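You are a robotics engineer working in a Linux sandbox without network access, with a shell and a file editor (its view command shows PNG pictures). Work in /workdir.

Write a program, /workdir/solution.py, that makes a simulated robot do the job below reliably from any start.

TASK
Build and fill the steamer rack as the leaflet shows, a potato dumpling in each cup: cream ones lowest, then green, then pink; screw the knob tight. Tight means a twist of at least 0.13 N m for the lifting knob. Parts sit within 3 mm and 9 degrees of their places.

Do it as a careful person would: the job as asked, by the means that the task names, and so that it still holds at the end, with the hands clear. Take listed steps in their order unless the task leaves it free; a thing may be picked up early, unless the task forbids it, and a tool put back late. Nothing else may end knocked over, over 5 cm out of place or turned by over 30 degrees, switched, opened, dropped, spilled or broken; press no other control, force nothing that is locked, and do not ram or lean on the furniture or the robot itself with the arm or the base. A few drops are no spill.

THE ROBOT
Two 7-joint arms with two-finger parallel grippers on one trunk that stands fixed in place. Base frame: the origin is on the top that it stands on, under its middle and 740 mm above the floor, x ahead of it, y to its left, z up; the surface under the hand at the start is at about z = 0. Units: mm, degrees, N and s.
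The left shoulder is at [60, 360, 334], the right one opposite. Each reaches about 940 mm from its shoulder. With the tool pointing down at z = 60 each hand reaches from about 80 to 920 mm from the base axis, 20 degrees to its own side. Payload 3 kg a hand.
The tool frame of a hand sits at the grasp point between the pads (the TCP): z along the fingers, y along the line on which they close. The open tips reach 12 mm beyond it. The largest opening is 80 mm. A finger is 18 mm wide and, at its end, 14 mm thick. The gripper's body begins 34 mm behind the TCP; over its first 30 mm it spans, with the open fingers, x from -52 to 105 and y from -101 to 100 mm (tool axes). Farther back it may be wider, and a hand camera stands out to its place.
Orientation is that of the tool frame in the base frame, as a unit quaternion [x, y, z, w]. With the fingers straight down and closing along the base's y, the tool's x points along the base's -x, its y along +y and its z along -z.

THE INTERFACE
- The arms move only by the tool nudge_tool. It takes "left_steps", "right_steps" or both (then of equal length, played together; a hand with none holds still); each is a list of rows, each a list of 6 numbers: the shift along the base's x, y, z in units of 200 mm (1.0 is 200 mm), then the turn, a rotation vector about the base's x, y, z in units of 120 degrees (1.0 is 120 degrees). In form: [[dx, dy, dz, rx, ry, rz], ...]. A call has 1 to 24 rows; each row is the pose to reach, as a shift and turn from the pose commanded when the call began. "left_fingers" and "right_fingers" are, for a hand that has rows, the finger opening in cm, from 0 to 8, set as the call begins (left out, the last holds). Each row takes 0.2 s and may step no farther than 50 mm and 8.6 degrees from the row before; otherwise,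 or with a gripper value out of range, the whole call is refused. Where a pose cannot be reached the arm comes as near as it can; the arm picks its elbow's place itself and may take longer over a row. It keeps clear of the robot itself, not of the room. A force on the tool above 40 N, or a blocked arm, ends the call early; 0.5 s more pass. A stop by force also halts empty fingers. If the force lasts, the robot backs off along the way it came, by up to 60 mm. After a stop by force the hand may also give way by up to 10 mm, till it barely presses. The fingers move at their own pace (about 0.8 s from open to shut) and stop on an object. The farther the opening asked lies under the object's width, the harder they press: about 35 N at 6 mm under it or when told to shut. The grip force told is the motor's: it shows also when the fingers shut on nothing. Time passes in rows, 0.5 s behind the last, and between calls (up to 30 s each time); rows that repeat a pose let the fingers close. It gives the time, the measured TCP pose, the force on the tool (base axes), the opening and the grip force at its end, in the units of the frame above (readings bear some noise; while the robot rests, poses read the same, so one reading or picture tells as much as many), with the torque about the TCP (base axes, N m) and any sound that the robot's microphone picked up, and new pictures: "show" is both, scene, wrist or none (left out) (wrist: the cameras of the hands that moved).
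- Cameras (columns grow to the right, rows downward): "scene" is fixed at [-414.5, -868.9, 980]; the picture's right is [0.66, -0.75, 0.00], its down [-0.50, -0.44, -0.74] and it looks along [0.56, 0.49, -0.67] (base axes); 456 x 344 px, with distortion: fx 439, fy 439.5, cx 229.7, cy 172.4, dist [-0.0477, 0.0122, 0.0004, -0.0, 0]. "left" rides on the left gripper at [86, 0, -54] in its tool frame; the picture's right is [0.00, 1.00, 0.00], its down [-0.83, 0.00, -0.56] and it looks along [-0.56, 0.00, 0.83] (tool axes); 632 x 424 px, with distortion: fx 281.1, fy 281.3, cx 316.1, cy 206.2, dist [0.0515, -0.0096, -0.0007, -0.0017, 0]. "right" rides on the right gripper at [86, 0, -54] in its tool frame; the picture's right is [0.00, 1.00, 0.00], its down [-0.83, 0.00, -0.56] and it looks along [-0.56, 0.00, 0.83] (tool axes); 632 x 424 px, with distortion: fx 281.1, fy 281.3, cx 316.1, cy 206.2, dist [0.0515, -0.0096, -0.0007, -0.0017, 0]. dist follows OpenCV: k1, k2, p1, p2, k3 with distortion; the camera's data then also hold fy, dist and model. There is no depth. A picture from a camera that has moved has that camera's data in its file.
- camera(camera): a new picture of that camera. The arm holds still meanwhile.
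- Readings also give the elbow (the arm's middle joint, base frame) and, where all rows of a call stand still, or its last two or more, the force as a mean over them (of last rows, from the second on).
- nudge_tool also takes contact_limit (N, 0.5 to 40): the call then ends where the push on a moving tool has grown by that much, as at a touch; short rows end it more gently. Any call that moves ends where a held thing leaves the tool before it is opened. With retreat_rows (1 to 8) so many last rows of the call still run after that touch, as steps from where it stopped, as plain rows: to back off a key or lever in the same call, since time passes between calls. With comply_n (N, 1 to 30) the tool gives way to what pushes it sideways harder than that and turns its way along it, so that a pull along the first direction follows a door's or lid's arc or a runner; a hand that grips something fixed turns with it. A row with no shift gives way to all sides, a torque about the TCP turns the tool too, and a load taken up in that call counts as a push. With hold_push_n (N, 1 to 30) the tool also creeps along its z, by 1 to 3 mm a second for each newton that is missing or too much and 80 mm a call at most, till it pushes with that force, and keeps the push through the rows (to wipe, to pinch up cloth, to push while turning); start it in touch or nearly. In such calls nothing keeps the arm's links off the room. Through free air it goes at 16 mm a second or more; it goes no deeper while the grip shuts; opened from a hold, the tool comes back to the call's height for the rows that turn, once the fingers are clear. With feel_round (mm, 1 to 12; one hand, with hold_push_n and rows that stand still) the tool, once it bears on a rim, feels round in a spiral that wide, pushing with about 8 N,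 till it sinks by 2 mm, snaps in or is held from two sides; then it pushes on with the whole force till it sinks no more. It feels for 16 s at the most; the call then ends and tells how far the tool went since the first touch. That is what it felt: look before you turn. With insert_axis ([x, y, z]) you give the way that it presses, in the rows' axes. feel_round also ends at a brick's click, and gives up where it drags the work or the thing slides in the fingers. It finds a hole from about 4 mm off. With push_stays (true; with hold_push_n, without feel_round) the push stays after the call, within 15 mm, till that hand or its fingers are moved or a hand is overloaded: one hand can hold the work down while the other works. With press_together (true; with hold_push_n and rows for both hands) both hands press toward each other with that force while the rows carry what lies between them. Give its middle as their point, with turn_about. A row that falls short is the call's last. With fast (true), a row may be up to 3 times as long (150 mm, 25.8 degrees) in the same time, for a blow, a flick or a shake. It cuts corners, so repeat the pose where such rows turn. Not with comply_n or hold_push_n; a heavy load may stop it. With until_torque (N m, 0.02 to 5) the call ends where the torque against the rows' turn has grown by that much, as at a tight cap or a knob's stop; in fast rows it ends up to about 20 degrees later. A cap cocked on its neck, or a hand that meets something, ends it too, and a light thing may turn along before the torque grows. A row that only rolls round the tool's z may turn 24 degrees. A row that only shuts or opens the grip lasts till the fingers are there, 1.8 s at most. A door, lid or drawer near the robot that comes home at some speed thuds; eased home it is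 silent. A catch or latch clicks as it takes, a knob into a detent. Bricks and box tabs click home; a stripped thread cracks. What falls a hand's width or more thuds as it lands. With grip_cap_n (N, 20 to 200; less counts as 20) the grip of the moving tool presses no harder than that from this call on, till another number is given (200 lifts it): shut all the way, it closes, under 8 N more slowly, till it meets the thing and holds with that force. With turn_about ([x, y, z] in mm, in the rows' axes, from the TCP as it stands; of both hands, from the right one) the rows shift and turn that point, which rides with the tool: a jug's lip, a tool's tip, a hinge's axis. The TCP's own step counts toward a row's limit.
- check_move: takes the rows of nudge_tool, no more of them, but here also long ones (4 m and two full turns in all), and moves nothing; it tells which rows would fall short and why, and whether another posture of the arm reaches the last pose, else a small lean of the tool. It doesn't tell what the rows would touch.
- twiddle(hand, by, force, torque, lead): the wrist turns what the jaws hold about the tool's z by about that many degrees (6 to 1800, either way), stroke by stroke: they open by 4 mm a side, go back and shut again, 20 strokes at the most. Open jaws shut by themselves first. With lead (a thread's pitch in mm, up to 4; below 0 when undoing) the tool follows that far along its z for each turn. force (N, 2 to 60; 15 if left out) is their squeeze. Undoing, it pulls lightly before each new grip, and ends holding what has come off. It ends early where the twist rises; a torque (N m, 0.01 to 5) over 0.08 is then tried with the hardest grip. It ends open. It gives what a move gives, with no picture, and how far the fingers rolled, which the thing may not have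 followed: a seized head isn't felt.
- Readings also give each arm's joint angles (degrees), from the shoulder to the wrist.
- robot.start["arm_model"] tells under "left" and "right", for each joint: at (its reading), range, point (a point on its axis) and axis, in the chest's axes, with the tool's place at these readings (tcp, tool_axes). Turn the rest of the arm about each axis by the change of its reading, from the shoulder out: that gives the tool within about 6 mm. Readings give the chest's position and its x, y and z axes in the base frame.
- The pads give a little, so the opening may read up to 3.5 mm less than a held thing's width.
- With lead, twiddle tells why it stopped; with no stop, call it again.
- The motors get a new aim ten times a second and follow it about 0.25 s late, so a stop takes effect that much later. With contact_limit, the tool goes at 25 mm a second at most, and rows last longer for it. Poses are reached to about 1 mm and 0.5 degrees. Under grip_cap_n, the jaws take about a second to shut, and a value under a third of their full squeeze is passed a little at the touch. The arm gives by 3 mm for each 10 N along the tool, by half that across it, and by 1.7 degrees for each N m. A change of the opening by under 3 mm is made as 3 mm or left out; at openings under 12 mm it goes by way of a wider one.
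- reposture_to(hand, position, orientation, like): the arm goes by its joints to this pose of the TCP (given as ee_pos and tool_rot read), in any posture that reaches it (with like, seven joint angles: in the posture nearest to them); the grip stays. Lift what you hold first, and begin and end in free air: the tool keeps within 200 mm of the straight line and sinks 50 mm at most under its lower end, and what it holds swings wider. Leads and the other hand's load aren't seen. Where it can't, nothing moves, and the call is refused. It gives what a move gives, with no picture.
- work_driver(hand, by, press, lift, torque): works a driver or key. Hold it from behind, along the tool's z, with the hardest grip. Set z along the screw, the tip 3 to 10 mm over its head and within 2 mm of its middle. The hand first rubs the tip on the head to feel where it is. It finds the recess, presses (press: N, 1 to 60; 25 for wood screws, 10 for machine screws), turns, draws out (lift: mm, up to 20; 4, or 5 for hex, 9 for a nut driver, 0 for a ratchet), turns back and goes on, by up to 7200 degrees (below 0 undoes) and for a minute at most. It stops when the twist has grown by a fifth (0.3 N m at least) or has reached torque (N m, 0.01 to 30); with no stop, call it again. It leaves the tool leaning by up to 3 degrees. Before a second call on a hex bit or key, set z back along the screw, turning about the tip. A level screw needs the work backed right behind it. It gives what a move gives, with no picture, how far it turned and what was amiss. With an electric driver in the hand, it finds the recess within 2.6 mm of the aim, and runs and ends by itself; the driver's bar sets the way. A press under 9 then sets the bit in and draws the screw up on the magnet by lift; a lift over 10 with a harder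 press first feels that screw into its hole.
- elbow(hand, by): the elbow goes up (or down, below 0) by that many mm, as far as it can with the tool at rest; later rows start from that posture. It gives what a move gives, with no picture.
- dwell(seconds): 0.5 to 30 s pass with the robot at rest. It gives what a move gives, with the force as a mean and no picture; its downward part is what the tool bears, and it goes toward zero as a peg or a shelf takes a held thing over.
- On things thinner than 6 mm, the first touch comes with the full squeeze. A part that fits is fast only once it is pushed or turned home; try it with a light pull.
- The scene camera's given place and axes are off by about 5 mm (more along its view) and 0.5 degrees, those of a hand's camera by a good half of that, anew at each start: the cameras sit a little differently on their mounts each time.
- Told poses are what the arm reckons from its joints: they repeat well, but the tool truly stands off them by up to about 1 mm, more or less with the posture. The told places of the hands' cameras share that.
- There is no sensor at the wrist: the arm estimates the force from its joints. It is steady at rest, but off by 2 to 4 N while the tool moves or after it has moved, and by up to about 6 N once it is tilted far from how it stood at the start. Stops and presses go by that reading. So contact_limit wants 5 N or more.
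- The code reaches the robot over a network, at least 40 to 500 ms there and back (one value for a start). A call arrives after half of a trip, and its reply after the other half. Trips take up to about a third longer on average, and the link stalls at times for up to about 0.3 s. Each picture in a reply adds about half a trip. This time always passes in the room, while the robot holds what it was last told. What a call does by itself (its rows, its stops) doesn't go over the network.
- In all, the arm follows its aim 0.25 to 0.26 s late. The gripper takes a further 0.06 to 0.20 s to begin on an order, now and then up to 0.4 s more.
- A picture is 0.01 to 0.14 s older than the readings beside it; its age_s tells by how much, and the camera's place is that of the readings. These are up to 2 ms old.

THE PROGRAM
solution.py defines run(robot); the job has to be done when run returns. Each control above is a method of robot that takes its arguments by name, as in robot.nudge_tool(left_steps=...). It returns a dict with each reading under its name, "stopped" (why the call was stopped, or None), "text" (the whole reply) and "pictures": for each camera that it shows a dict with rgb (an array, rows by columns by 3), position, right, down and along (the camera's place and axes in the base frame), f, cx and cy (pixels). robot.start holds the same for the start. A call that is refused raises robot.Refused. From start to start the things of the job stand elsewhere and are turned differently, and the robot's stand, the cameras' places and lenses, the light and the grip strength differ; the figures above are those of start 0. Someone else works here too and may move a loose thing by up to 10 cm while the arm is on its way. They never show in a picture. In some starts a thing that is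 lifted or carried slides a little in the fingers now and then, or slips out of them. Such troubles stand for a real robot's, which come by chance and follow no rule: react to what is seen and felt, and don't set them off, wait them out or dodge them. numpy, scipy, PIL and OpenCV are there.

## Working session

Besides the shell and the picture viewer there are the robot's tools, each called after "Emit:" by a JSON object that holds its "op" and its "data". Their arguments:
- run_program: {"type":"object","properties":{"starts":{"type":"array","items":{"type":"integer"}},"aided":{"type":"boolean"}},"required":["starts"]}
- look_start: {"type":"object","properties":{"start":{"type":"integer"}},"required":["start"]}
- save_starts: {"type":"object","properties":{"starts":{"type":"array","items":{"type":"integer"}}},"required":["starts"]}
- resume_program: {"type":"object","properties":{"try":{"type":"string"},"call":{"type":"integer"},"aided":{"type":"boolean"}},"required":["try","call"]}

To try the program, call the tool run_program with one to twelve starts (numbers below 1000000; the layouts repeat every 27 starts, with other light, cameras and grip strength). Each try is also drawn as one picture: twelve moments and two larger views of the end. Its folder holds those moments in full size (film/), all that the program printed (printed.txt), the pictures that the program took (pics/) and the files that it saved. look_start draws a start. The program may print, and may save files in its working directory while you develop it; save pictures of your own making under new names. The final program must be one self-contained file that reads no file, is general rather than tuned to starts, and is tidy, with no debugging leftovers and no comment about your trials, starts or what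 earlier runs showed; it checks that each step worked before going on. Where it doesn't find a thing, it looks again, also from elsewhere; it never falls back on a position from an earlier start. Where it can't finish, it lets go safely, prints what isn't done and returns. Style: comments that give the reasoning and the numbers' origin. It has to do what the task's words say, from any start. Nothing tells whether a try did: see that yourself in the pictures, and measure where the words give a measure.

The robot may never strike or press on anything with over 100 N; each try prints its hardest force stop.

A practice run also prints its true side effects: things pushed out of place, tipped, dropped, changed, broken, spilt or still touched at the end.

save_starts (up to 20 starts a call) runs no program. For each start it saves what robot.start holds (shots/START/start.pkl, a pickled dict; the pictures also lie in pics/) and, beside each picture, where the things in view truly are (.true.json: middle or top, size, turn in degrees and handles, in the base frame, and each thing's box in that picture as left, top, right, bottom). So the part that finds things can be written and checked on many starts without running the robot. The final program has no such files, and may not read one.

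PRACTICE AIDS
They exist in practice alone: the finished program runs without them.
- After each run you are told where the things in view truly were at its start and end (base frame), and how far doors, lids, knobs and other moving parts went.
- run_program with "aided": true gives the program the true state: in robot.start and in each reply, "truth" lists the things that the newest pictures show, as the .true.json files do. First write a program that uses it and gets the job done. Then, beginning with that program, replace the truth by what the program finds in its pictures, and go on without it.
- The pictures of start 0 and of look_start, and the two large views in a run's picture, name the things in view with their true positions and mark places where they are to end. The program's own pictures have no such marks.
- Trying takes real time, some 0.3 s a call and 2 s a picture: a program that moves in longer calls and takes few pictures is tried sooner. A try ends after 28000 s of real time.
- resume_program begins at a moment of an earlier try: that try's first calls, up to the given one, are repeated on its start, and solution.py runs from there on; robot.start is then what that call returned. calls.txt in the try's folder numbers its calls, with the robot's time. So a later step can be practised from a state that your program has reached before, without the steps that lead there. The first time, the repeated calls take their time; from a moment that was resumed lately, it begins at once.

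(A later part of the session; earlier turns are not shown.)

```bash
cd /workdir && cat src/60_parts.py; sed -n 1,330p src/70_job.py
```

```text
# ---------------------------------------------------------------- what is where

# Each kind of thing as columns: radius and height.
SHAPES = {"tray": [(TRAY_R, CUP_TOP), (HUB_R, HUB_TOP)], "lid": [(LID_R, PLATE), (HUB_R, LID_TOP)],
          "tube": [(TUBE_R, TUBE_H)], "knob": [(KNOB_R, KNOB_H)],
          **{colour: [(DUMPLING_R, 22), (17, 26), (11, DUMPLING_H)] for colour in COLOURS}}


class Thing:
    """A loose part: its kind, the middle of its underside and its yaw."""

    def __init__(self, kind, at, yaw=0.0):
        self.kind, self.at, self.yaw = kind, at, yaw

    @property
    def on_tray(self):
        return self.at[2] > BOARD_TOP

    def columns(self):
        return [[*self.at[:2], radius, self.at[2] + top] for radius, top in SHAPES[self.kind]]


class Rack:
    """The foot and what sits on its post."""

    def __init__(self):
        self.post, self.yaw = None, 0.0
        self.parts = []
        # The top tray: its turn from the post's yaw and which of its cups are filled.
        self.twist, self.filled = 0.0, set()
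        self.tight = False

    @property
    def seat(self):
        """The height at which the next part comes to rest."""
        return COLLAR_TOP + sum(SHAPES[kind][-1][1] for kind in self.parts)

    @property
    def floor(self):
        """The height of the top tray's underside."""
        return COLLAR_TOP + STOREY * (self.parts.count("tray") - 1)

    @property
    def colour(self):
        """The colour that belongs on the top tray."""
        return COLOURS[self.parts.count("tray") - 1]

    @property
    def next(self):
        """The kind of thing that the leaflet asks for next; None when all is done."""
        if self.parts[-1:] == ["tube"] and len(self.filled) < 4:
            return self.colour
        return None if self.tight else (STACK + ["twist"])[len(self.parts)]

    @property
    def rims(self):
        """Radius and height of the disc that is the rack's outline from above, and of the
        next one, which may be on already."""
        rims = {"top": (TRAY_R, self.floor + PLATE) if self.parts else (FOOT_R, FOOT_RIM)}
        return {**rims, "next": (TRAY_R, self.seat + PLATE)} if self.next == "tray" else rims

    def lacks(self, kind):
        """How many things of this kind have yet to go onto the rack."""
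        if kind not in COLOURS:
            return STACK.count(kind) - self.parts.count(kind)
        ahead = COLOURS.index(kind) + 1 - self.parts.count("tray")
        return 4 - len(self.filled) if ahead == 0 else 4 * (ahead > 0)

    def stands_well(self, leeway):
        """Whether all four cups can be filled. A cup that points at the shoulder cannot, so
        a face of the post has to; and nearer than 340 mm the elbow is at its end."""
        return (abs(apart(self.post, SHOULDER) - 380) < 40 * leeway
                and abs(wrap(self.yaw - bearing(self.post - SHOULDER), 90)) < 10 * leeway)

    def cups(self):
        return at_height(self.post, self.floor) + CUPS @ spin(self.yaw + self.twist).T

    def move_to(self, post, yaw):
        self.post, self.yaw = post, self.yaw + wrap(yaw - self.yaw, 90)

    def columns(self, rims=True):
        middle = list(self.post[:2])
        corners = self.post + ring(POST_HALF, 0, 4) @ spin(self.yaw + 45).T
        columns = [middle + [3, POST_TOP], middle + [POST_HALF, POST_SHOULDER + 1],
                   middle + [HUB_R, self.seat], middle + [FOOT_R, FOOT_RIM + 6],
                   *[[*corner[:2], 2.1, POST_SHOULDER + 1] for corner in corners]]
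        if self.parts:
            columns.append(middle + [TRAY_R, self.floor + (CUP_TOP if rims else PLATE)])
            for cup in self.cups()[sorted(self.filled)]:
                columns += Thing(COLOURS[0], cup + (PLATE + 1) * UP).columns()
        if "lid" in self.parts:
            columns.append(middle + [LID_R, LID_RIM])
        if "knob" in self.parts:
            columns.append(middle + [KNOB_R, POST_TOP + KNOB_H])
        return columns


class Hold:
    """How a part sits in the hand: the middle of its underside and its axes in the tool's frame."""

    def __init__(self, thing, tcp, tool_axes, at, axes):
        self.thing = thing
        self.at, self.axes = tool_axes.T @ (at - tcp), tool_axes.T @ axes

    @property
    def middle(self):
        return self.at + self.axes[:, 2] * SHAPES[self.thing.kind][-1][1] / 2

    def seen_from(self, view):
        """The part's place and axes in the room when this picture was taken."""
        return view.tcp + view.tool_axes @ self.at, view.tool_axes @ self.axes

    def carry(self, point, part_yaw, yaw_near):
        """The hand's pose that has the part level at this point and yaw."""
        axes = spin(part_yaw) @ self.axes.T
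        return pose_from(point - axes @ self.at, axes, yaw_near)

    def poses(self, point, part_yaws):
        """All such poses, also those that differ by a full turn of the wrist."""
        poses = np.array([self.carry(point, part_yaw, near) for part_yaw in part_yaws
                          for near in (0, 110)])
        return np.unique(poses.round(3), axis=0)

    def points(self):
        rings = [ring(share * radius, z, int(share * radius) + 4) for share in (0.2, 0.6, 1)
                 for radius, top in SHAPES[self.thing.kind] for z in (0, top)]
        return np.vstack(rings) @ self.axes.T + self.at


def name_of(kind):
    return kind + " dumpling" if kind in COLOURS else kind.replace("twist", "knob's tightening")
# ---------------------------------------------------------------- the job

# For each part: the opening to come down with, the widths that tell a good grip, and grips as
# pitch, height of the TCP and how far it stays short of the part's axis. The heights put the
# pads' lower corners just above the plate, or as low as the hand's body allows.
GRIPS = {"tray": (34, (22, 27), [(-45, 22.0, 3.0)]),
         "tube": (40, (19, 25), [(-45, 22.0, 4.0), (-38, 23.0, 5.0), (-55, 24.0, 5.5)]),
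         "lid": (40, (22, 27), [(-35, 19.5, 0.0), (-25, 19.0, -2.0)]),
         "knob": (52, (29, 38), [(0, 21.0, 0.0)])}
# Grips that are no good at the post, but serve to bring a part out of a tight corner.
SPARE_GRIPS = {"tray": [(-35, 21.5, 2.0), (0, 26.5, 0.0)],
               "tube": [(0, 20.0, 0.0), (-22, 21.0, 0.0), (20, 21.0, 0.0)],
               "lid": [(0, 16.5, 0.0), (15, 18.5, 0.0)], "knob": [(12, 22.0, 0.0), (24, 23.0, 0.0)]}
DUMPLING_PITCHES = (-50, -45, -40, -35, -25, -15, 14, 22)
# A dumpling is 38 to 40 mm wide and pushes back with 0.8 N for each mm; 7 N dent it. Fingers
# that close on it overshoot, so they are set in free air and slid down over its round sides.
# The widest opening that presses with twice its weight is the one to carry it with.
DUMPLING_GRIPS, DUMPLING_OPEN, DUMPLING_SQUEEZE = (37, 36, 35), 46, 0.75
# A dumpling has to sit within 3 mm; its place is measured to about half of one.
WELL_PLACED = 2.2
# From this height of the TCP, all that hangs from the hand passes over the post.
OVER_POST = 225.0
# The twist asked for, call by call: well over the 0.13 N m, as the arm only estimates it.
# The filled rack stands that by its weight; should it turn along, less is asked.
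TWISTS, LAST_TWIST = (0.3, 0.3, 0.3, 0.25, 0.2), 0.35
# Sweeps over the table, as x, yaw and pitch; the later ones look behind what hid a thing.
SWEEPS = ((390, 0, -38), (440, 15, -25), (300, -25, -45))


def dumpling_in_hand(pitch):
    """A dumpling's middle in the tool's frame: near the pads' lowest corner, since the
    fingers have to stay above the cup's rim."""
    return np.array([np.clip(pitch / 6, -4.5, 4.5), 0, 7.5])


def finger_depth(pitch):
    """How far the fingers reach below the TCP."""
    return 12 * np.cos(np.radians(pitch)) + 9 * abs(np.sin(np.radians(pitch)))


class Job:
    def __init__(self, robot):
        self.robot = robot
        self.hand, self.left = Hand(robot, "right"), Hand(robot, "left")
        self.table = self.leaflet = None
        self.things, self.board = [], []
        self.rack = Rack()
        # The held part, the pose in which it was taken, and whether it is round the post.
        self.hold, self.taken_at, self.threaded = None, None, False
        # The opening with which the fingers came down, and for which there is room.
        self.wide = self.hand.opening
        self.goal, self.shunned = None, []
        self.troubles, self.retakes, self.rack_in_doubt = 0, 0, False

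    def room(self, without=(), growth=0.0, rims=True):
        """The obstacles as they are, or as they will be once the rack has grown by so much.
        The cups' rims are left out for poses that are laid out just above them."""
        rack = self.rack
        columns = [c for thing in self.things if thing not in without for c in thing.columns()]
        if rack.post is not None:
            columns += rack.columns(rims)
            if growth:
                columns.append([*rack.post[:2], TRAY_R, rack.seat + growth])
            if self.rack_in_doubt:
                # Someone may have moved it by 100 mm.
                columns.append([*rack.post[:2], TRAY_R + 100, POST_TOP])
        return Room(columns + self.board, self.leaflet, self.shunned)

    def travel(self, goal, onward=0.0):
        self.goal = lifted(goal, -onward)
        self.hand.travel(goal, self.room(), self.hold.points() if self.hold else NO_LOAD, onward)

    def loose(self, kind):
        found = [thing for thing in self.things if thing.kind == kind]
        if not found:
            raise Trouble(f"no loose {name_of(kind)} is in sight")
        return found

    def unseen(self, kind):
        return self.rack.lacks(kind) - sum(thing.kind == kind for thing in self.things)

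    def open_to(self, opening):
        self.wide = opening
        if abs(self.hand.opening - opening) > 3:
            self.hand.fingers(opening)

    def let_go(self):
        self.open_to(self.wide)
        self.hold, self.threaded = None, False

    # ------------------------------------------------------------ looking

    def survey(self):
        """Looks over the table from above the post's and the leaflet's reach, and again
        from elsewhere while something is missing."""
        hand, views = self.hand, []
        if hand.pose[2] < 250 and self.rack.post is None:
            hand.go(lifted(hand.pose, 250 - hand.pose[2]))
        for x, yaw, pitch in np.roll(SWEEPS, -max(self.troubles - 1, 0), axis=0):
            for y in [-430, -130, 170] if hand.pose[1] < -130 else [170, -130, -430]:
                self.travel(hand.aimed_at([x, y, 0], 425, yaw, pitch))
                views.append(hand.look())
            if self.table is None:
                self.table = table_tint(views[1])
            if self.take_stock(views):
                break
        return views

    def take_stock(self, views):
        """Notes the loose things; tells whether all that are still needed were seen."""
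        table, rack = self.table, self.rack
        self.leaflet = find_leaflet(views, table) or self.leaflet
        discs = {"tray": (TRAY_R, PLATE), "lid": (LID_R, PLATE), "foot": (FOOT_R, FOOT_RIM)}
        seen = []
        for view in views:
            found = find_discs(view, table, discs)
            found += [("tube", at) for at in find_tubes(view, *below_camera(view, TUBE_H))]
            found += [("knob", at) for at in find_knobs(view, table)]
            found = [Thing(kind, at_height(at, 0)) for kind, at in found]
            found += [Thing(*dumpling) for dumpling in find_dumplings(view, table)]
            seen += [(view.eye, thing) for thing in found]
        # Of several sightings of one thing, the steepest is the truest; a hub may pass for a tube.
        seen.sort(key=lambda sighting: (sighting[1].kind == "tube", apart(sighting[0], sighting[1].at)))
        if not rack.parts:
            rack.post = next((thing.at for _, thing in seen if thing.kind == "foot"), rack.post)
        if rack.post is None:
            raise Trouble("the foot is not in sight")
        # What seems to lie behind the leaflet or the rack is printed or sits on them.
        paper, steel = Room([], self.leaflet), Room(rack.columns()[2:], None)
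        known, self.things = self.things, []
        for eye, thing in seen:
            sight = np.linspace(thing.at + 15 * UP, eye, 40)
            # One too many that lies close to another thing is that thing's reflection.
            spacing = 20 if self.unseen(thing.kind) > 0 else 45
            if (thing.kind != "foot" and paper.gap(thing.at[None], 1)[0] > 0
                    and steel.gap(sight, 1).min() > -3 and apart(thing.at, rack.post) > FOOT_R
                    and all(apart(thing.at, other.at) > spacing for other in self.things)):
                self.things.append(thing)
        complete = all(self.unseen(kind) <= 0 for kind in SHAPES)
        # Where too few of a kind are seen, the hidden ones are taken to be where they were.
        self.things += [thing for thing in known if self.unseen(thing.kind) > 0
                        and all(apart(thing.at, other.at) > 20 for other in self.things)]
        self.board += [[*thing.at[:2], 52, BOARD_TOP] for thing in self.things
                       if thing.at[2] > 0 and all(apart(thing.at, c) > 20 for c in self.board)]
        return complete

    def calibrate(self):
        """The camera sits some millimetres off its told place; the post allows half of one."""
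        hand, views, fits = self.hand, [], []
        tray = max(self.loose("tray"), key=lambda thing: thing.at[0])
        for yaw, pitch in ((-10, -34), (60, -10), (125, -34)):
            self.travel(hand.aimed_at(tray.at, 190, yaw, pitch))
            views.append(hand.look())
            fits.append(fit_tray(views[-1], tray.at, np.eye(3), 36))
            if fits[-1] is None:
                raise Trouble("the tray's perforations were not found")
        mount, slack = calibrate(views, fits, hand.mount)
        if slack > 0.6:
            raise Trouble("the views of the tray do not agree")
        hand.mount = mount

    def eye_at(self, point, pitch, distance=0.0):
        """The best pose with the camera at this point, or aimed at it from a distance."""
        return best_of(poses_for(point, self.hand.in_sight(distance), YAWS, pitch), self.room(),
                       hand_points(self.hand.opening), 0, 20)[0]

    def find_post(self):
        """Measures the post's top from three sides; from straight above it hardly shows."""
        hand, rack = self.hand, self.rack
        for _ in range(2):
            middle = self.eye_at(at_height(rack.post, max(272, rack.seat + 116)), -25)
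            views = []
            for way in (-100, 0, 100):
                self.travel(middle + np.r_[27 * heading(middle[3] + way), 0, 0, 0])
                views.append(hand.look())
            post = fit_post(views, rack.post, rack.seat)
            if post and apart(post[0], rack.post) < 4:
                say('   post', post[0] - rack.post, wrap(post[1] - rack.yaw, 90))
                return rack.move_to(*post)
            say('   POST?', post)
            rack.post = self.find_rack(self.look_down_on_rack())
        # Little of it shows above the last tube. The rim will do till the stud is seen in a hole.
        if not rack.parts:
            raise Trouble("the post was not found")

    def find_rack(self, view):
        """The middle of the rack's uppermost rim, in a view from above it."""
        found = [at for _, at in find_discs(view, self.table, self.rack.rims, 0.45)
                 if apart(at, self.rack.post) < 130]
        if not found:
            raise Trouble("the rack is not where it was")
        return at_height(found[0], 0)

    def look_down_on_rack(self):
        """A view from straight above the rack, which is followed if it has been moved."""
        rack = self.rack
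        for _ in range(3):
            self.travel(self.eye_at(at_height(rack.post, 400), -32))
            view = self.hand.look()
            middle = self.find_rack(view)
            if apart(middle, rack.post) < 6:
                return view
            rack.post = middle
        raise Trouble("the rack does not keep still")

    # ------------------------------------------------------------ the foot

    def stand_rack(self):
        """Takes the rack by the top of its post to a free spot where it stands well."""
        hand, rack = self.hand, self.rack
        others = Room([c for thing in self.things for c in thing.columns()] + self.board, self.leaflet)
        spots = [at_height(SHOULDER, 0) + out * heading(way)
                 for out in range(345, 410, 10) for way in range(5, 50, 3)]

        def blocked(spot):
            return others.gap(np.linspace(rack.post, spot, 12)[1:], 150).min() < FOOT_R + 4

        def merit(spot):
            free = min(others.gap(spot[None], 150)[0] - TRAY_R, 45)
            return (free + 3 * min(free - 8, 0) - 30 * blocked(spot) - apart(spot, rack.post) / 5
                    - abs(apart(spot, SHOULDER) - 370) / 4)

        spot = max(spots, key=merit)
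        turn = wrap(bearing(spot - SHOULDER) - rack.yaw, 90)
        height = max(POST_SHOULDER - 6, rack.seat + 13)
        # Near the shoulder only a leaning hand leaves the elbow enough room.
        for pitch in (0, -25, -45):
            grip, margin = best_of(poses_for(at_height(rack.post, height), TCP,
                                             rack.yaw + np.arange(-270, 271, 90), pitch),
                                   self.room(), HAND_BODY, 60, 8)
            if margin > 4:
                break
        say('   stand', rack.post, spot, turn, merit(spot), grip, margin)
        self.open_to(40)
        self.travel(lifted(grip, OVER_POST - height), OVER_POST - height)
        if apart(self.find_rack(hand.look()), rack.post) > 6:
            raise Trouble("the rack has been moved")
        hand.go(grip, stride=10, contact_limit=10)
        hand.fingers(0)
        if not 8 < hand.opening < 12:
            raise Trouble("the fingers missed the post")
        # The arm gives by 3 to 5 mm under the rack's weight.
        over = 40 * blocked(spot)
        there = pose(at_height(spot, height + 10), grip[3] + turn, pitch)
        hand.go(lifted(hand.pose, 10), stride=3)
        hand.go(lifted(hand.pose, over), lifted(there, over), there, stride=8)
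        rack.move_to(spot, rack.yaw + turn)
        hand.shift(np.outer([2, 4, 6, 8, 10, 10], -UP))
        self.let_go()
        self.find_post()

    # ------------------------------------------------------------ taking

    def plan_part(self, thing, grips, room=None):
        """The best of these grips on a part, and its margin."""
        plans = []
        for rank, (pitch, height, short) in enumerate(grips):
            # The pads' corners fit only into the gaps between a tray's cups.
            yaws = thing.yaw + np.arange(-270, 361, 90) if thing.kind == "tray" else YAWS
            held = axes_of(pose(UP, 0, pitch)).T @ [-short, 0, -height]
            grip, margin = best_of(poses_for(thing.at, held, yaws, pitch), room or self.room([thing]),
                                   hand_points(GRIPS[thing.kind][0]), 50)
            plans.append((margin > 2, min(margin, 8) - rank, grip, margin))
        return max(plans, key=lambda plan: plan[:2])[2:]

    def measure(self, view, thing):
        """Corrects a loose thing's place from a close look."""
        found = []
        if thing.kind == "tray":
            fit = fit_tray(view, thing.at, np.eye(3))
            found = [(fit.origin, fit.yaw)] if fit else []
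        elif thing.kind == "lid":
            hole = fit_hole(view, thing.at + LID_TOP * UP)
            found = [hole] if hole else []
        elif thing.kind == "tube":
            top = fit_tube(view, thing.at + TUBE_H * UP)
            found = [] if top is None else [(top, 0.0)]
        elif thing.kind == "knob":
            neck = fit_neck(view, thing.at)
            found = [] if neck is None else [(neck, 0.0)]
        else:
            seen = find_dumplings(view, self.table, thing.at[2])
            found = [(at, 0.0) for colour, at in seen if colour == thing.kind]
            # A neighbour that has been moved may be in the fingers' way.
            self.things += [Thing(colour, at) for colour, at in seen if 30 < apart(at, thing.at) < 75
                            and all(apart(at, other.at) > 14 for other in self.things)
                            and apart(at, self.rack.post) > TRAY_R]
        found = sorted(found, key=lambda place: apart(place[0], thing.at))
        if not found or apart(found[0][0], thing.at) > 30:
            self.things.remove(thing)
            raise Trouble(f"the {name_of(thing.kind)} is not where it was")
        say('   seen', thing.kind, found[0][0], found[0][0] - thing.at, found[0][1])
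        thing.at, thing.yaw = at_height(found[0][0], thing.at[2]), found[0][1]

    def hover(self, thing, plan):
        """Stands over the grip that `plan` chooses until a close look agrees with what was
        known of the thing; returns that grip."""
        name = name_of(thing.kind)
        self.open_to(DUMPLING_OPEN if thing.kind in COLOURS else GRIPS[thing.kind][0])
        for _ in range(4):
            grip, margin = plan()
            if margin < 1:
                raise Trouble(f"there is no room to take the {name}")
            self.travel(lifted(grip, 32), 32)
            at, yaw, known = thing.at, thing.yaw, len(self.things)
            self.measure(self.hand.look(), thing)
            turn = wrap(thing.yaw - yaw, 90) if thing.kind == "tray" else 0.0
            if apart(thing.at, at) < 5 and abs(turn) < 4 and len(self.things) == known:
                return pose(thing.at + spin(turn) @ (grip[:3] - at), grip[3] + turn, grip[4])
        raise Trouble(f"the {name} does not keep still")

    def take(self, thing, grip):
        """Takes a thing from above this grip and lifts it a little."""
        hand = self.hand
        if thing.kind in COLOURS:
            self.wedge(grip)
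        else:
            self.pinch(grip, thing.kind)
        say('   grip', grip, hand.pose[:3] - grip[:3], hand.opening, hand.grip)
        self.things.remove(thing)
        self.hold = Hold(thing, hand.pose[:3], axes_of(hand.pose), thing.at, spin(thing.yaw))
        self.taken_at = hand.pose
        hand.go(lifted(hand.pose, 35), stride=10)
        self.check_hold(hand.look())

    def line_up(self, grip):
        """Comes down till the fingertips are just above the thing, and evenly on its two sides."""
        self.hand.go(lifted(grip, 16), stride=5, contact_limit=10)
        self.hand.centre(TCP, grip[:3] + 16 * UP, 0.6)
```

```bash
cd /workdir && sed -n 331,830p src/70_job.py
```

```text
    def pinch(self, grip, kind):
        hand, (narrowest, widest) = self.hand, GRIPS[kind][1]
        self.line_up(grip)
        if hand.feel_down(hand.pose[2] - grip[2], 8) and hand.pose[2] > grip[2] + 3:
            raise Trouble(f"the fingers met something beside the {kind}")
        hand.fingers(0)
        if not narrowest < hand.opening < widest:
            raise Trouble(f"the fingers missed the {kind}")

    def wedge(self, grip):
        """Slides the fingers over a dumpling, slowly, since a jolt sets off the gripper's squeeze."""
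        hand = self.hand
        for opening in DUMPLING_GRIPS:
            hand.fingers(opening)
            self.line_up(grip)
            # The rubbing reads as a push of 10 N, and now and then of enough to end the call.
            for _ in range(3):
                if not hand.feel_down(hand.pose[2] - grip[2], 20, 0.7) or hand.pose[2] < grip[2] + 1:
                    break
            else:
                raise Trouble("the fingers met something beside the dumpling")
            if hand.steady_grip() > DUMPLING_SQUEEZE:
                return
            say('   loose', opening, hand.opening, hand.grip)
            hand.fingers(DUMPLING_OPEN)
            hand.go(lifted(grip, 18), stride=6)
        raise Trouble("the fingers do not press on the dumpling")

    def take_part(self, kind):
        """Takes the part of this kind that the growing rack would be most in the way of."""
        grips = GRIPS[kind][2]

        def rank(thing):
            now, later = (self.plan_part(thing, grips, self.room([thing], growth))[1]
                          for growth in (0, 2 * STOREY))
            return min(now, 3), -later - apart(thing.at, self.rack.post) / 50

        thing = max(self.loose(kind), key=rank)
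        if self.plan_part(thing, grips)[1] <= 2:
            self.move_aside(thing)
        self.take(thing, self.hover(thing, lambda: self.plan_part(thing, grips)))

    def make_room(self):
        """Moves the tubes that the next storey would shut in, and a lid or knob that could
        not be taken from beside the full rack."""
        for thing in [thing for thing in self.things if thing.kind in ("tube", "lid", "knob")]:
            grips = GRIPS[thing.kind][2]
            spare = grips + SPARE_GRIPS[thing.kind]
            if thing.kind == "tube":
                shut_in = self.plan_part(thing, spare, self.room([thing], STOREY))[1] <= 2
            else:
                full = self.room(self.things, LID_RIM - self.rack.seat)
                shut_in = self.plan_part(thing, grips, full)[1] <= 4
            if shut_in and self.plan_part(thing, spare)[1] > 2:
                self.move_aside(thing)

    def move_aside(self, thing):
        """Brings a part to where the hand has room all round it."""
        grips = GRIPS[thing.kind][2] + SPARE_GRIPS[thing.kind]
        self.take(thing, self.hover(thing, lambda: self.plan_part(thing, grips)))
        hold, room = self.hold, self.room(growth=LID_RIM - self.rack.seat)
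        spots = np.array([at_height(SHOULDER, 0) + out * heading(way)
                          for out in range(380, 600, 30) for way in range(-20, 80, 5)])
        radius = SHAPES[thing.kind][0][0]
        gaps = room.gap(spots + UP, radius + 120) - radius
        for k in np.argsort(abs(np.linalg.norm(spots - SHOULDER, axis=1) - 560) / 5 - gaps)[:12]:
            place, margin = best_of(hold.poses(spots[k], np.arange(0, 360, 15.0)), room,
                                    hand_points(self.wide), 50)
            if gaps[k] > 8 and margin > 2:
                say('   aside', spots[k], gaps[k], place, margin)
                return self.put_down(place)
        raise Trouble(f"there is no room to set the {thing.kind} down")

    def put_down(self, place):
        hand, hold = self.hand, self.hold
        self.travel(lifted(place, 20), 20)
        hand.feel_down(19.5)
        hold.thing.at = at_height(hand.point(hold.at), (place[:3] + axes_of(place) @ hold.at)[2])
        hold.thing.yaw = bearing((axes_of(hand.pose) @ hold.axes)[:, 0])
        self.things.append(hold.thing)
        self.let_go()

    def still_holds(self):
        """A dumpling is too soft to be felt; its colour has to show between the pads."""
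        kind = self.hold.thing.kind
        if kind not in COLOURS:
            return self.hand.opening > 15
        view = self.hand.look()
        return colour_shows(view, view.tints(self.table), self.hand.point(self.hold.middle), kind)

    def check_hold(self, view):
        """Measures how the held thing sits in the fingers."""
        thing = self.hold.thing
        at, axes = expected = self.hold.seen_from(view)
        if thing.kind == "tray":
            fit = fit_tray(view, at, axes)
            at, axes = (fit.origin, fit.axes) if fit else (None, None)
        elif thing.kind in COLOURS:
            rise = DUMPLING_H / 2 * axes[:, 2]
            middle = fit_dumpling(view, view.tints(self.table), at + rise, thing.kind)
            at = middle - rise if middle is not None and apart(middle - rise, at) < 6 else None
        elif thing.kind == "knob":
            # Before a dark ground its neck does not show; the opening tells that it is held.
            neck = fit_neck(view, at)
            at = neck if neck is not None else at if self.still_holds() else None
        elif thing.kind == "lid":
            top = LID_TOP * axes[:, 2]
            hole, yaw, clearness = fit_square([view], at + top, [(HOLE_HALF, (at + top)[2])], 2.4)
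            say('   square', clearness)
            at = hole - top if clearness > 1.4 else None
            axes = spin(wrap(yaw - bearing(axes[:, 0]), 90)) @ axes
        else:
            top = TUBE_H * axes[:, 2]
            end, clearness = fit_rings(view, at + top, (TUBE_BORE, TUBE_R), 5)
            say('   rings', clearness)
            at = end - top if clearness > 1.5 else None
        if at is None:
            raise Trouble(f"the {name_of(thing.kind)} is not in the fingers as it was")
        say('   in hand', at - expected[0], np.degrees(Rotation.from_matrix(axes @ expected[1].T).as_rotvec()))
        self.hold = Hold(thing, view.tcp, view.tool_axes, at, axes)

    # ------------------------------------------------------------ parts on the post

    def lowest_on_post(self, poses):
        """Of these poses with a part on its seat, the best one, raised as far as it takes
        for the camera to stay above the post; the part slides down the rest by itself."""
        room = self.room()
        for rest in range(0, 60, 3):
            best, margin = best_of(lifted(poses, rest), room, HAND_BODY,
                                   POST_TOP + 8 - self.rack.seat - rest)
            if margin > 2:
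                return best, rest
        raise Trouble("the hand has no room at the post")

    def thread(self, kind):
        """Sets the held part on the post and lowers it."""
        hand, rack = self.hand, self.rack
        yaws = np.arange(0, 360, 10.0) if kind == "tube" else rack.yaw + np.arange(4) * 90
        lowest, rest = self.lowest_on_post(self.hold.poses(at_height(rack.post, rack.seat), yaws))
        part_yaw = bearing((axes_of(lowest) @ self.hold.axes)[:, 0])
        say('   lowest', lowest, rest)

        def over(z):
            return self.hold.carry(at_height(rack.post, z), part_yaw, lowest[3])

        def underside():
            return hand.point(self.hold.at)[2]

        self.travel(over(POST_TOP + 8), POST_TOP + 8 - rack.seat - rest)
        self.check_hold(hand.look())
        hand.go(over(POST_TOP + 3), stride=5)
        hand.centre(self.hold.at, at_height(rack.post, POST_TOP + 3), 0.8)
        if hand.feel_down(POST_TOP - POST_SHOULDER):
            raise Trouble(f"the {kind} met the stud")
        for _ in range(4):
            view = hand.look()
            self.check_hold(view)
            studs = find_studs(view, rack.post, 2.5)
            say('   stud', [s - rack.post for s in studs], hand.point(self.hold.at) - rack.post)
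            if studs:
                rack.post = at_height(min(studs, key=lambda stud: apart(stud, rack.post)), 0)
            elif not self.troubles:
                raise Trouble("the stud does not show in the hole")
            hand.centre(self.hold.at, at_height(rack.post, POST_SHOULDER + 3), 0.35)
            # Small circles on the way down let the chamfer guide the part in.
            row = np.arange(1, 24)
            size = 1.4 * np.clip(np.minimum(row, 22 - row) / 2, 0, 1)
            self.threaded = True
            stopped = hand.shift(size[:, None] * heading(60.0 * row)
                                 - np.outer(np.minimum(row / 22, 1) * 9, UP), contact_limit=12)
            self.check_hold(hand.look())
            say('   wiggled', stopped, hand.point(self.hold.at) - rack.post, hand.force)
            if underside() < POST_SHOULDER - 3:
                break
            self.threaded = False
            hand.go(over(POST_SHOULDER + 3), stride=2)
        else:
            raise Trouble(f"the {kind} catches on the post's shoulder")
        # The post keeps the part level, so from here on the hand only goes down.
        hand.shift(np.outer([1, 1, 1], at_height(rack.post - hand.point(self.hold.at), 0)))
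        stopped = hand.follow([lifted(hand.pose, rack.seat + rest + 0.5 - underside())],
                              stride=5, contact_limit=10)
        say('   lowered', stopped, hand.point(self.hold.at) - rack.post, hand.force)

    def is_seated(self, kind):
        """Whether a part of this kind lies on the rack's seat."""
        hand, rack = self.hand, self.rack
        seat = at_height(rack.post, rack.seat)
        if kind == "tray":
            self.travel(self.eye_at(at_height(seat + 20 * heading(rack.yaw), 330), -30))
            fit = fit_tray(hand.look(), seat, spin(rack.yaw))
            if fit:
                say('   seated', fit.origin - seat, wrap(fit.yaw - rack.yaw, 90), fit.tilt)
            if not fit or np.linalg.norm(fit.origin - seat) > 2.5 or fit.tilt > 4:
                return False
            rack.twist, rack.filled = wrap(fit.yaw - rack.yaw, 90), set()
            return True
        if kind == "knob":
            return self.look_at_knob() is not None
        looks = [hand.aimed_at(seat, 290 - rack.seat / 2, way, 0)
                 for way in rack.yaw + np.arange(-180, 271, 90)]
        look, _ = best_of(np.array(looks), self.room(), hand_points(hand.opening), 0, 20)
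        self.travel(look)
        view = hand.look()
        if kind == "tube":
            return tube_shows(view, seat + TUBE_H * UP, look[3])
        rim, clearness = fit_rings(view, seat + PLATE * UP, (LID_R,), 3)
        say('   lid', rim - seat, clearness)
        return clearness > 1.4 and np.linalg.norm(rim - seat - PLATE * UP) < 4

    def add_part(self, kind):
        if kind == "tray":
            self.make_room()
        if kind != "tube":
            self.find_post()
        self.take_part(kind)
        self.thread(kind)
        self.let_go()
        if not self.is_seated(kind):
            raise Trouble(f"the {kind} is not on its seat")
        self.rack.parts.append(kind)

    # ------------------------------------------------------------ dumplings

    def plan_dumpling(self, colour):
        """The next cup, its dumpling, and the poses to take it and to set it down.

        A dumpling stays upright if both poses have the same pitch. The cups on the robot's
        side and the dumplings near its shoulder allow few pitches, so all are matched up."""
        rack, dumplings = self.rack, self.loose(colour)
        # One that lies astray on the tray is in the way, and so goes first.
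        dumplings = [d for d in dumplings if d.on_tray][:1] or dumplings
        room = self.room(dumplings if len(dumplings) == 1 else (), rims=False)
        grips = {(dumpling, pitch): self.plan_grip(dumpling, pitch)
                 for dumpling in dumplings for pitch in DUMPLING_PITCHES}
        cups, plans = sorted(set(range(4)) - rack.filled), {}
        cups = [cup for cup in cups if apart(rack.cups()[cup], dumplings[0].at) < 10] or cups
        for cup in cups:
            places = {pitch: best_of(self.at_cup(rack.cups()[cup], dumpling_in_hand(pitch), YAWS, pitch),
                                     room, hand_points(DUMPLING_OPEN), OVER_POST - rack.floor - 20)
                      for pitch in DUMPLING_PITCHES}
            for dumpling in dumplings:
                options = [(min(here, there, 7) + (here + there) / 20 - abs(lean - pitch) / 4
                            - abs(pitch + 25) / 60 - abs(place[3] - grip[3]) / 300, grip, place)
                           for lean, (place, there) in places.items()
                           for (other, pitch), (grip, here) in grips.items()
                           if other is dumpling and min(here, there) > 1 and abs(lean - pitch) < 30]
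                plans[cup, dumpling] = max(options, key=lambda o: o[0], default=(-50, None, None))
        count = min(len(cups), len(dumplings))
        matches = [list(zip(order, chosen)) for order in permutations(cups, count)
                   for chosen in combinations(dumplings, count)]
        match = max(matches, key=lambda pairs: sum(-np.exp(-plans[pair][0] / 3) for pair in pairs))
        # The easiest goes first: that makes room round the others.
        cup, dumpling = max(match, key=lambda pair: plans[pair][0])
        if plans[cup, dumpling][1] is None:
            raise Trouble("no dumpling can be brought to an empty cup")
        say('   margins', np.array([plans[p][0] for p in match]))
        return cup, dumpling, *plans[cup, dumpling][1:]

    def plan_grip(self, dumpling, pitch):
        poses = poses_for(dumpling.at + DUMPLING_H / 2 * UP, dumpling_in_hand(pitch), YAWS, pitch)
        if dumpling.on_tray:
            poses = self.at_cup(dumpling.at, dumpling_in_hand(pitch), YAWS, pitch)
        room = self.room([dumpling], rims=not dumpling.on_tray)
        return best_of(poses, room, hand_points(DUMPLING_OPEN), 50)

    def find_cup(self, view, cup):
        """The cup's middle as seen from here; a turn of the hand shifts it by a mm or two."""
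        rack = self.rack
        for centre in cup_centres(find_dots(view, at_height(rack.post, rack.floor), np.eye(3))):
            if apart(centre, rack.cups()[cup]) < 5:
                say('   dots', centre - rack.cups()[cup])
                return at_height(centre, rack.floor)
        say('   NO DOTS')
        if apart(self.find_rack(view), rack.post) > 5:
            raise Trouble("the rack has been moved")
        return rack.cups()[cup]

    def at_cup(self, middle, held, yaws, pitch):
        """Poses with this point of the tool's frame over a cup's middle and the fingertips
        just above its rim; a dumpling falls the last 3 mm."""
        poses = poses_for(middle, held, yaws, pitch)
        poses[:, 2] = self.rack.floor + CUP_TOP + finger_depth(pitch) + 1.2
        return poses

    def count_cups(self, view):
        """Notes the cups that are empty again, and the dumplings on the top tray that are
        not known to sit well."""
        rack, tints = self.rack, view.tints(self.table)
        floors = dict(enumerate(rack.cups() + DOT_Z * UP))
        taken = {cup for cup, at in floors.items()
                 if colour_shows(view, tints, at + DUMPLING_H / 2 * UP, rack.colour)}
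        rack.filled &= taken
        astray = [floors[cup] for cup in taken - rack.filled]
        astray += [at for colour, at in find_dumplings(view, self.table, rack.floor + DOT_Z)
                   if colour == rack.colour and apart(at, rack.post) < TRAY_R
                   and all(apart(at, floors[cup]) > 25 for cup in taken)]
        say('   cups', taken, rack.filled, astray)
        self.things = [t for t in self.things if not t.on_tray] + [Thing(rack.colour, at) for at in astray]

    def set_in_cup(self, cup, place):
        """Brings the held dumpling to its cup; returns where it came to rest and how far off."""
        hand, rack, colour = self.hand, self.rack, self.hold.thing.kind
        self.travel(lifted(place, OVER_POST - place[2]), OVER_POST - place[2])
        view = hand.look()
        self.check_hold(view)
        middle = self.find_cup(view, cup)
        hand.go(lifted(place, 30), stride=20)
        hand.raise_elbow()
        # With cup and dumpling in one close picture, the camera's errors cancel.
        view = hand.look()
        self.check_hold(view)
        middle = fit_cup(view, middle, rack.yaw + rack.twist)
        place = self.at_cup(middle, self.hold.middle, [place[3]], place[4])[0]
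        hand.go(lifted(place, 11), stride=7)
        hand.centre(TCP, place[:3] + 7 * UP, 0.5)
        hand.shift(np.outer([0.3, 0.6, 0.9, 1, 1, 1], (place[2] - hand.pose[2]) * UP))
        self.let_go()
        hand.go(lifted(hand.pose, 40), stride=15)
        view = hand.look()
        at = fit_dumpling(view, view.tints(self.table), middle + (DOT_Z + DUMPLING_H / 2) * UP, colour)
        say('   placed', None if at is None else spin(place[3]).T @ (at - middle))
        if at is None:
            raise Trouble("the dumpling is not in its cup")
        return at - DUMPLING_H / 2 * UP, apart(at, middle)

    def add_dumpling(self, colour):
        rack = self.rack
        cup, dumpling, grip, place = self.plan_dumpling(colour)
        say('   plan', cup, dumpling.at, grip, place)
        grip = self.hover(dumpling, lambda: self.plan_grip(dumpling, grip[4]))
        miss = apart(dumpling.at, rack.cups()[cup])
        if miss < WELL_PLACED:
            self.things.remove(dumpling)
        else:
            self.take(dumpling, grip)
            dumpling.at, miss = self.set_in_cup(cup, place)
        if miss > WELL_PLACED + 0.3 * self.retakes:
            # It stays a loose thing, and so is taken up and set down once more.
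            self.retakes += 1
            return self.things.append(dumpling)
        self.retakes = 0
        rack.filled.add(cup)
        if len(rack.filled) == 4:
            self.count_cups(self.look_down_on_rack())
            if len(rack.filled) < 4:
                raise Trouble("a cup is empty again")

    # ------------------------------------------------------------ the knob

    def look_at_knob(self):
        """The knob's gap, seen from 30 degrees above the level so that its head hides nothing."""
        self.travel(self.eye_at(at_height(self.rack.post, POST_SHOULDER), 26, 170))
        return knob_gap(self.hand.look(), self.rack.post)

    def add_knob(self):
        """Sets the knob on the stud, which enters it by 7 mm before the thread begins."""
        hand, rack = self.hand, self.rack
        self.take_part("knob")
        above = at_height(rack.post, POST_TOP + 8)
        self.travel(best_of(self.hold.poses(above, np.arange(0, 360, 10.0)), self.room(),
                            HAND_BODY, 20)[0], 16)
        hand.centre(self.hold.at, above - 5 * UP, 0.4)
        if not hand.feel_down(14):
            raise Trouble("the knob did not meet the stud")
        say('   knob', hand.point(self.hold.at) - rack.post)
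        if hand.point(self.hold.at)[2] > POST_TOP - 5:
            hand.nudge([hand.pose] * 3, hold_push_n=6, feel_round=4)
            say('   felt', hand.point(self.hold.at) - rack.post)
        if hand.point(self.hold.at)[2] > POST_TOP - 5:
            raise Trouble("the knob does not go over the stud")
        self.let_go()
        rack.parts.append("knob")

    def tighten(self):
        """Screws the knob down, with the hand's axis on the post's so as not to drag the rack."""
        hand, rack = self.hand, self.rack
        gap = self.look_at_knob()
        if gap is None:
            rack.parts.remove("knob")
            raise Trouble("the knob is not on the stud")
        yaw = bearing(rack.post - SHOULDER) + 30
        self.open_to(GRIPS["knob"][0])
        self.travel(pose(at_height(rack.post, POST_TOP + KNOB_H + 20), yaw, 0), 40)
        for twist in TWISTS:
            middle, _ = fit_rings(hand.look(), at_height(rack.post, LID_RIM), (LID_R,), 12)
            say('   lid', middle - rack.post, _)
            if apart(middle, rack.post) > 5:
                raise Trouble("the rack has been moved")
            rack.post = at_height(middle, 0)
            grip = at_height(middle, KNOB_SEAT + max(gap, 0) + 20)
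            hand.go(pose(grip, yaw, 0), stride=12, contact_limit=10)
            hand.centre(TCP, grip, 0.4)
            reply = hand.note(self.robot.twiddle(hand=hand.side, by=1000, force=20, torque=twist,
                                                 lead=THREAD_PITCH))
            say('   twiddled', hand.pose - np.r_[rack.post, 0, 0, 0], reply["stopped"], reply["fingers rolled"], reply["strokes"])
            gap -= reply["fingers rolled"] / 360 * THREAD_PITCH
            stop = reply["stopped"] or ""
            if stop:
                break
        if "twist" in stop and gap < 1.5:
            reply = hand.note(self.robot.twiddle(hand=hand.side, by=20, force=20, torque=LAST_TWIST))
            say('   last', reply["stopped"], reply["fingers rolled"], reply["strokes"])
        gap = self.look_at_knob()
        if "twist" not in stop or gap is None or gap > 1.5:
            raise Trouble("the knob has not come tight on its seat")
        rack.tight = True

    # ------------------------------------------------------------ the whole

    def prepare(self):
        # The left hand starts over the work; it is not needed and waits out of the way.
        self.left.go(pose([380, 480, 500], 0, 0))
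        views = self.survey()
        self.calibrate()
        for view in views:
            view.remount(self.hand.mount)
        self.take_stock(views)
        self.find_post()

    def step(self):
        rack, kind = self.rack, self.rack.next
        self.hand.unwind(self.room())
        if kind == "knob":
            self.add_knob()
        elif kind == "twist":
            self.tighten()
        # Once begun, the rack is moved only if it stands far off or the work does not get on.
        elif kind != "lid" and not rack.stands_well(1.5 if rack.parts and self.troubles < 2 else 1):
            self.stand_rack()
        elif kind in COLOURS:
            self.add_dumpling(kind)
        else:
            self.add_part(kind)

    def free_hand(self):
        """Puts what the hand still holds back where it came from; a part that is round
        the post would jam if pulled, and is left to slide down."""
        if self.hold and not self.threaded and self.still_holds():
            self.put_down(self.taken_at)
        self.let_go()

    def recover(self):
        """Frees the hand and looks at everything anew."""
        rack = self.rack
        self.shunned += [] if self.goal is None else [self.goal]
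        self.rack_in_doubt = True
        self.free_hand()
        view = self.look_down_on_rack()
        self.rack_in_doubt = False
        self.survey()
        if "knob" not in rack.parts:
            self.find_post()
        if rack.parts and "lid" not in rack.parts:
            self.count_cups(view)
        # A part that left the fingers over the post may have found its seat all the same.
        if rack.next in STACK and self.is_seated(rack.next):
            rack.parts.append(rack.next)

    def work(self):
        """Does step after step, 22 if all goes well; gives up after nine troubles in a row."""
        ready = False
        for _ in range(80):
            if self.rack.next is None or self.troubles >= 9:
                return
            try:
                if not ready:
                    self.prepare()
                    ready = True
                elif self.troubles:
                    self.recover()
                self.goal = None
                mark(self)
                if self.rack.next:
                    self.step()
                self.troubles = 0
            except (Trouble, self.robot.Refused) as trouble:
                print("Looking again:", trouble)
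                mark(self)
                self.troubles += 1

    def withdraw(self):
        try:
            self.free_hand()
            if self.rack.post is not None:
                self.travel(self.eye_at(at_height(self.rack.post, 420), -20))
        except (Trouble, self.robot.Refused):
            self.hand.follow([lifted(self.hand.pose, 100)], opening=80)


def run(robot):
    job = Job(robot)
    job.work()
    job.withdraw()
    if job.rack.next:
        print("Not done: the leaflet's steps from the", name_of(job.rack.next), "on.")
```

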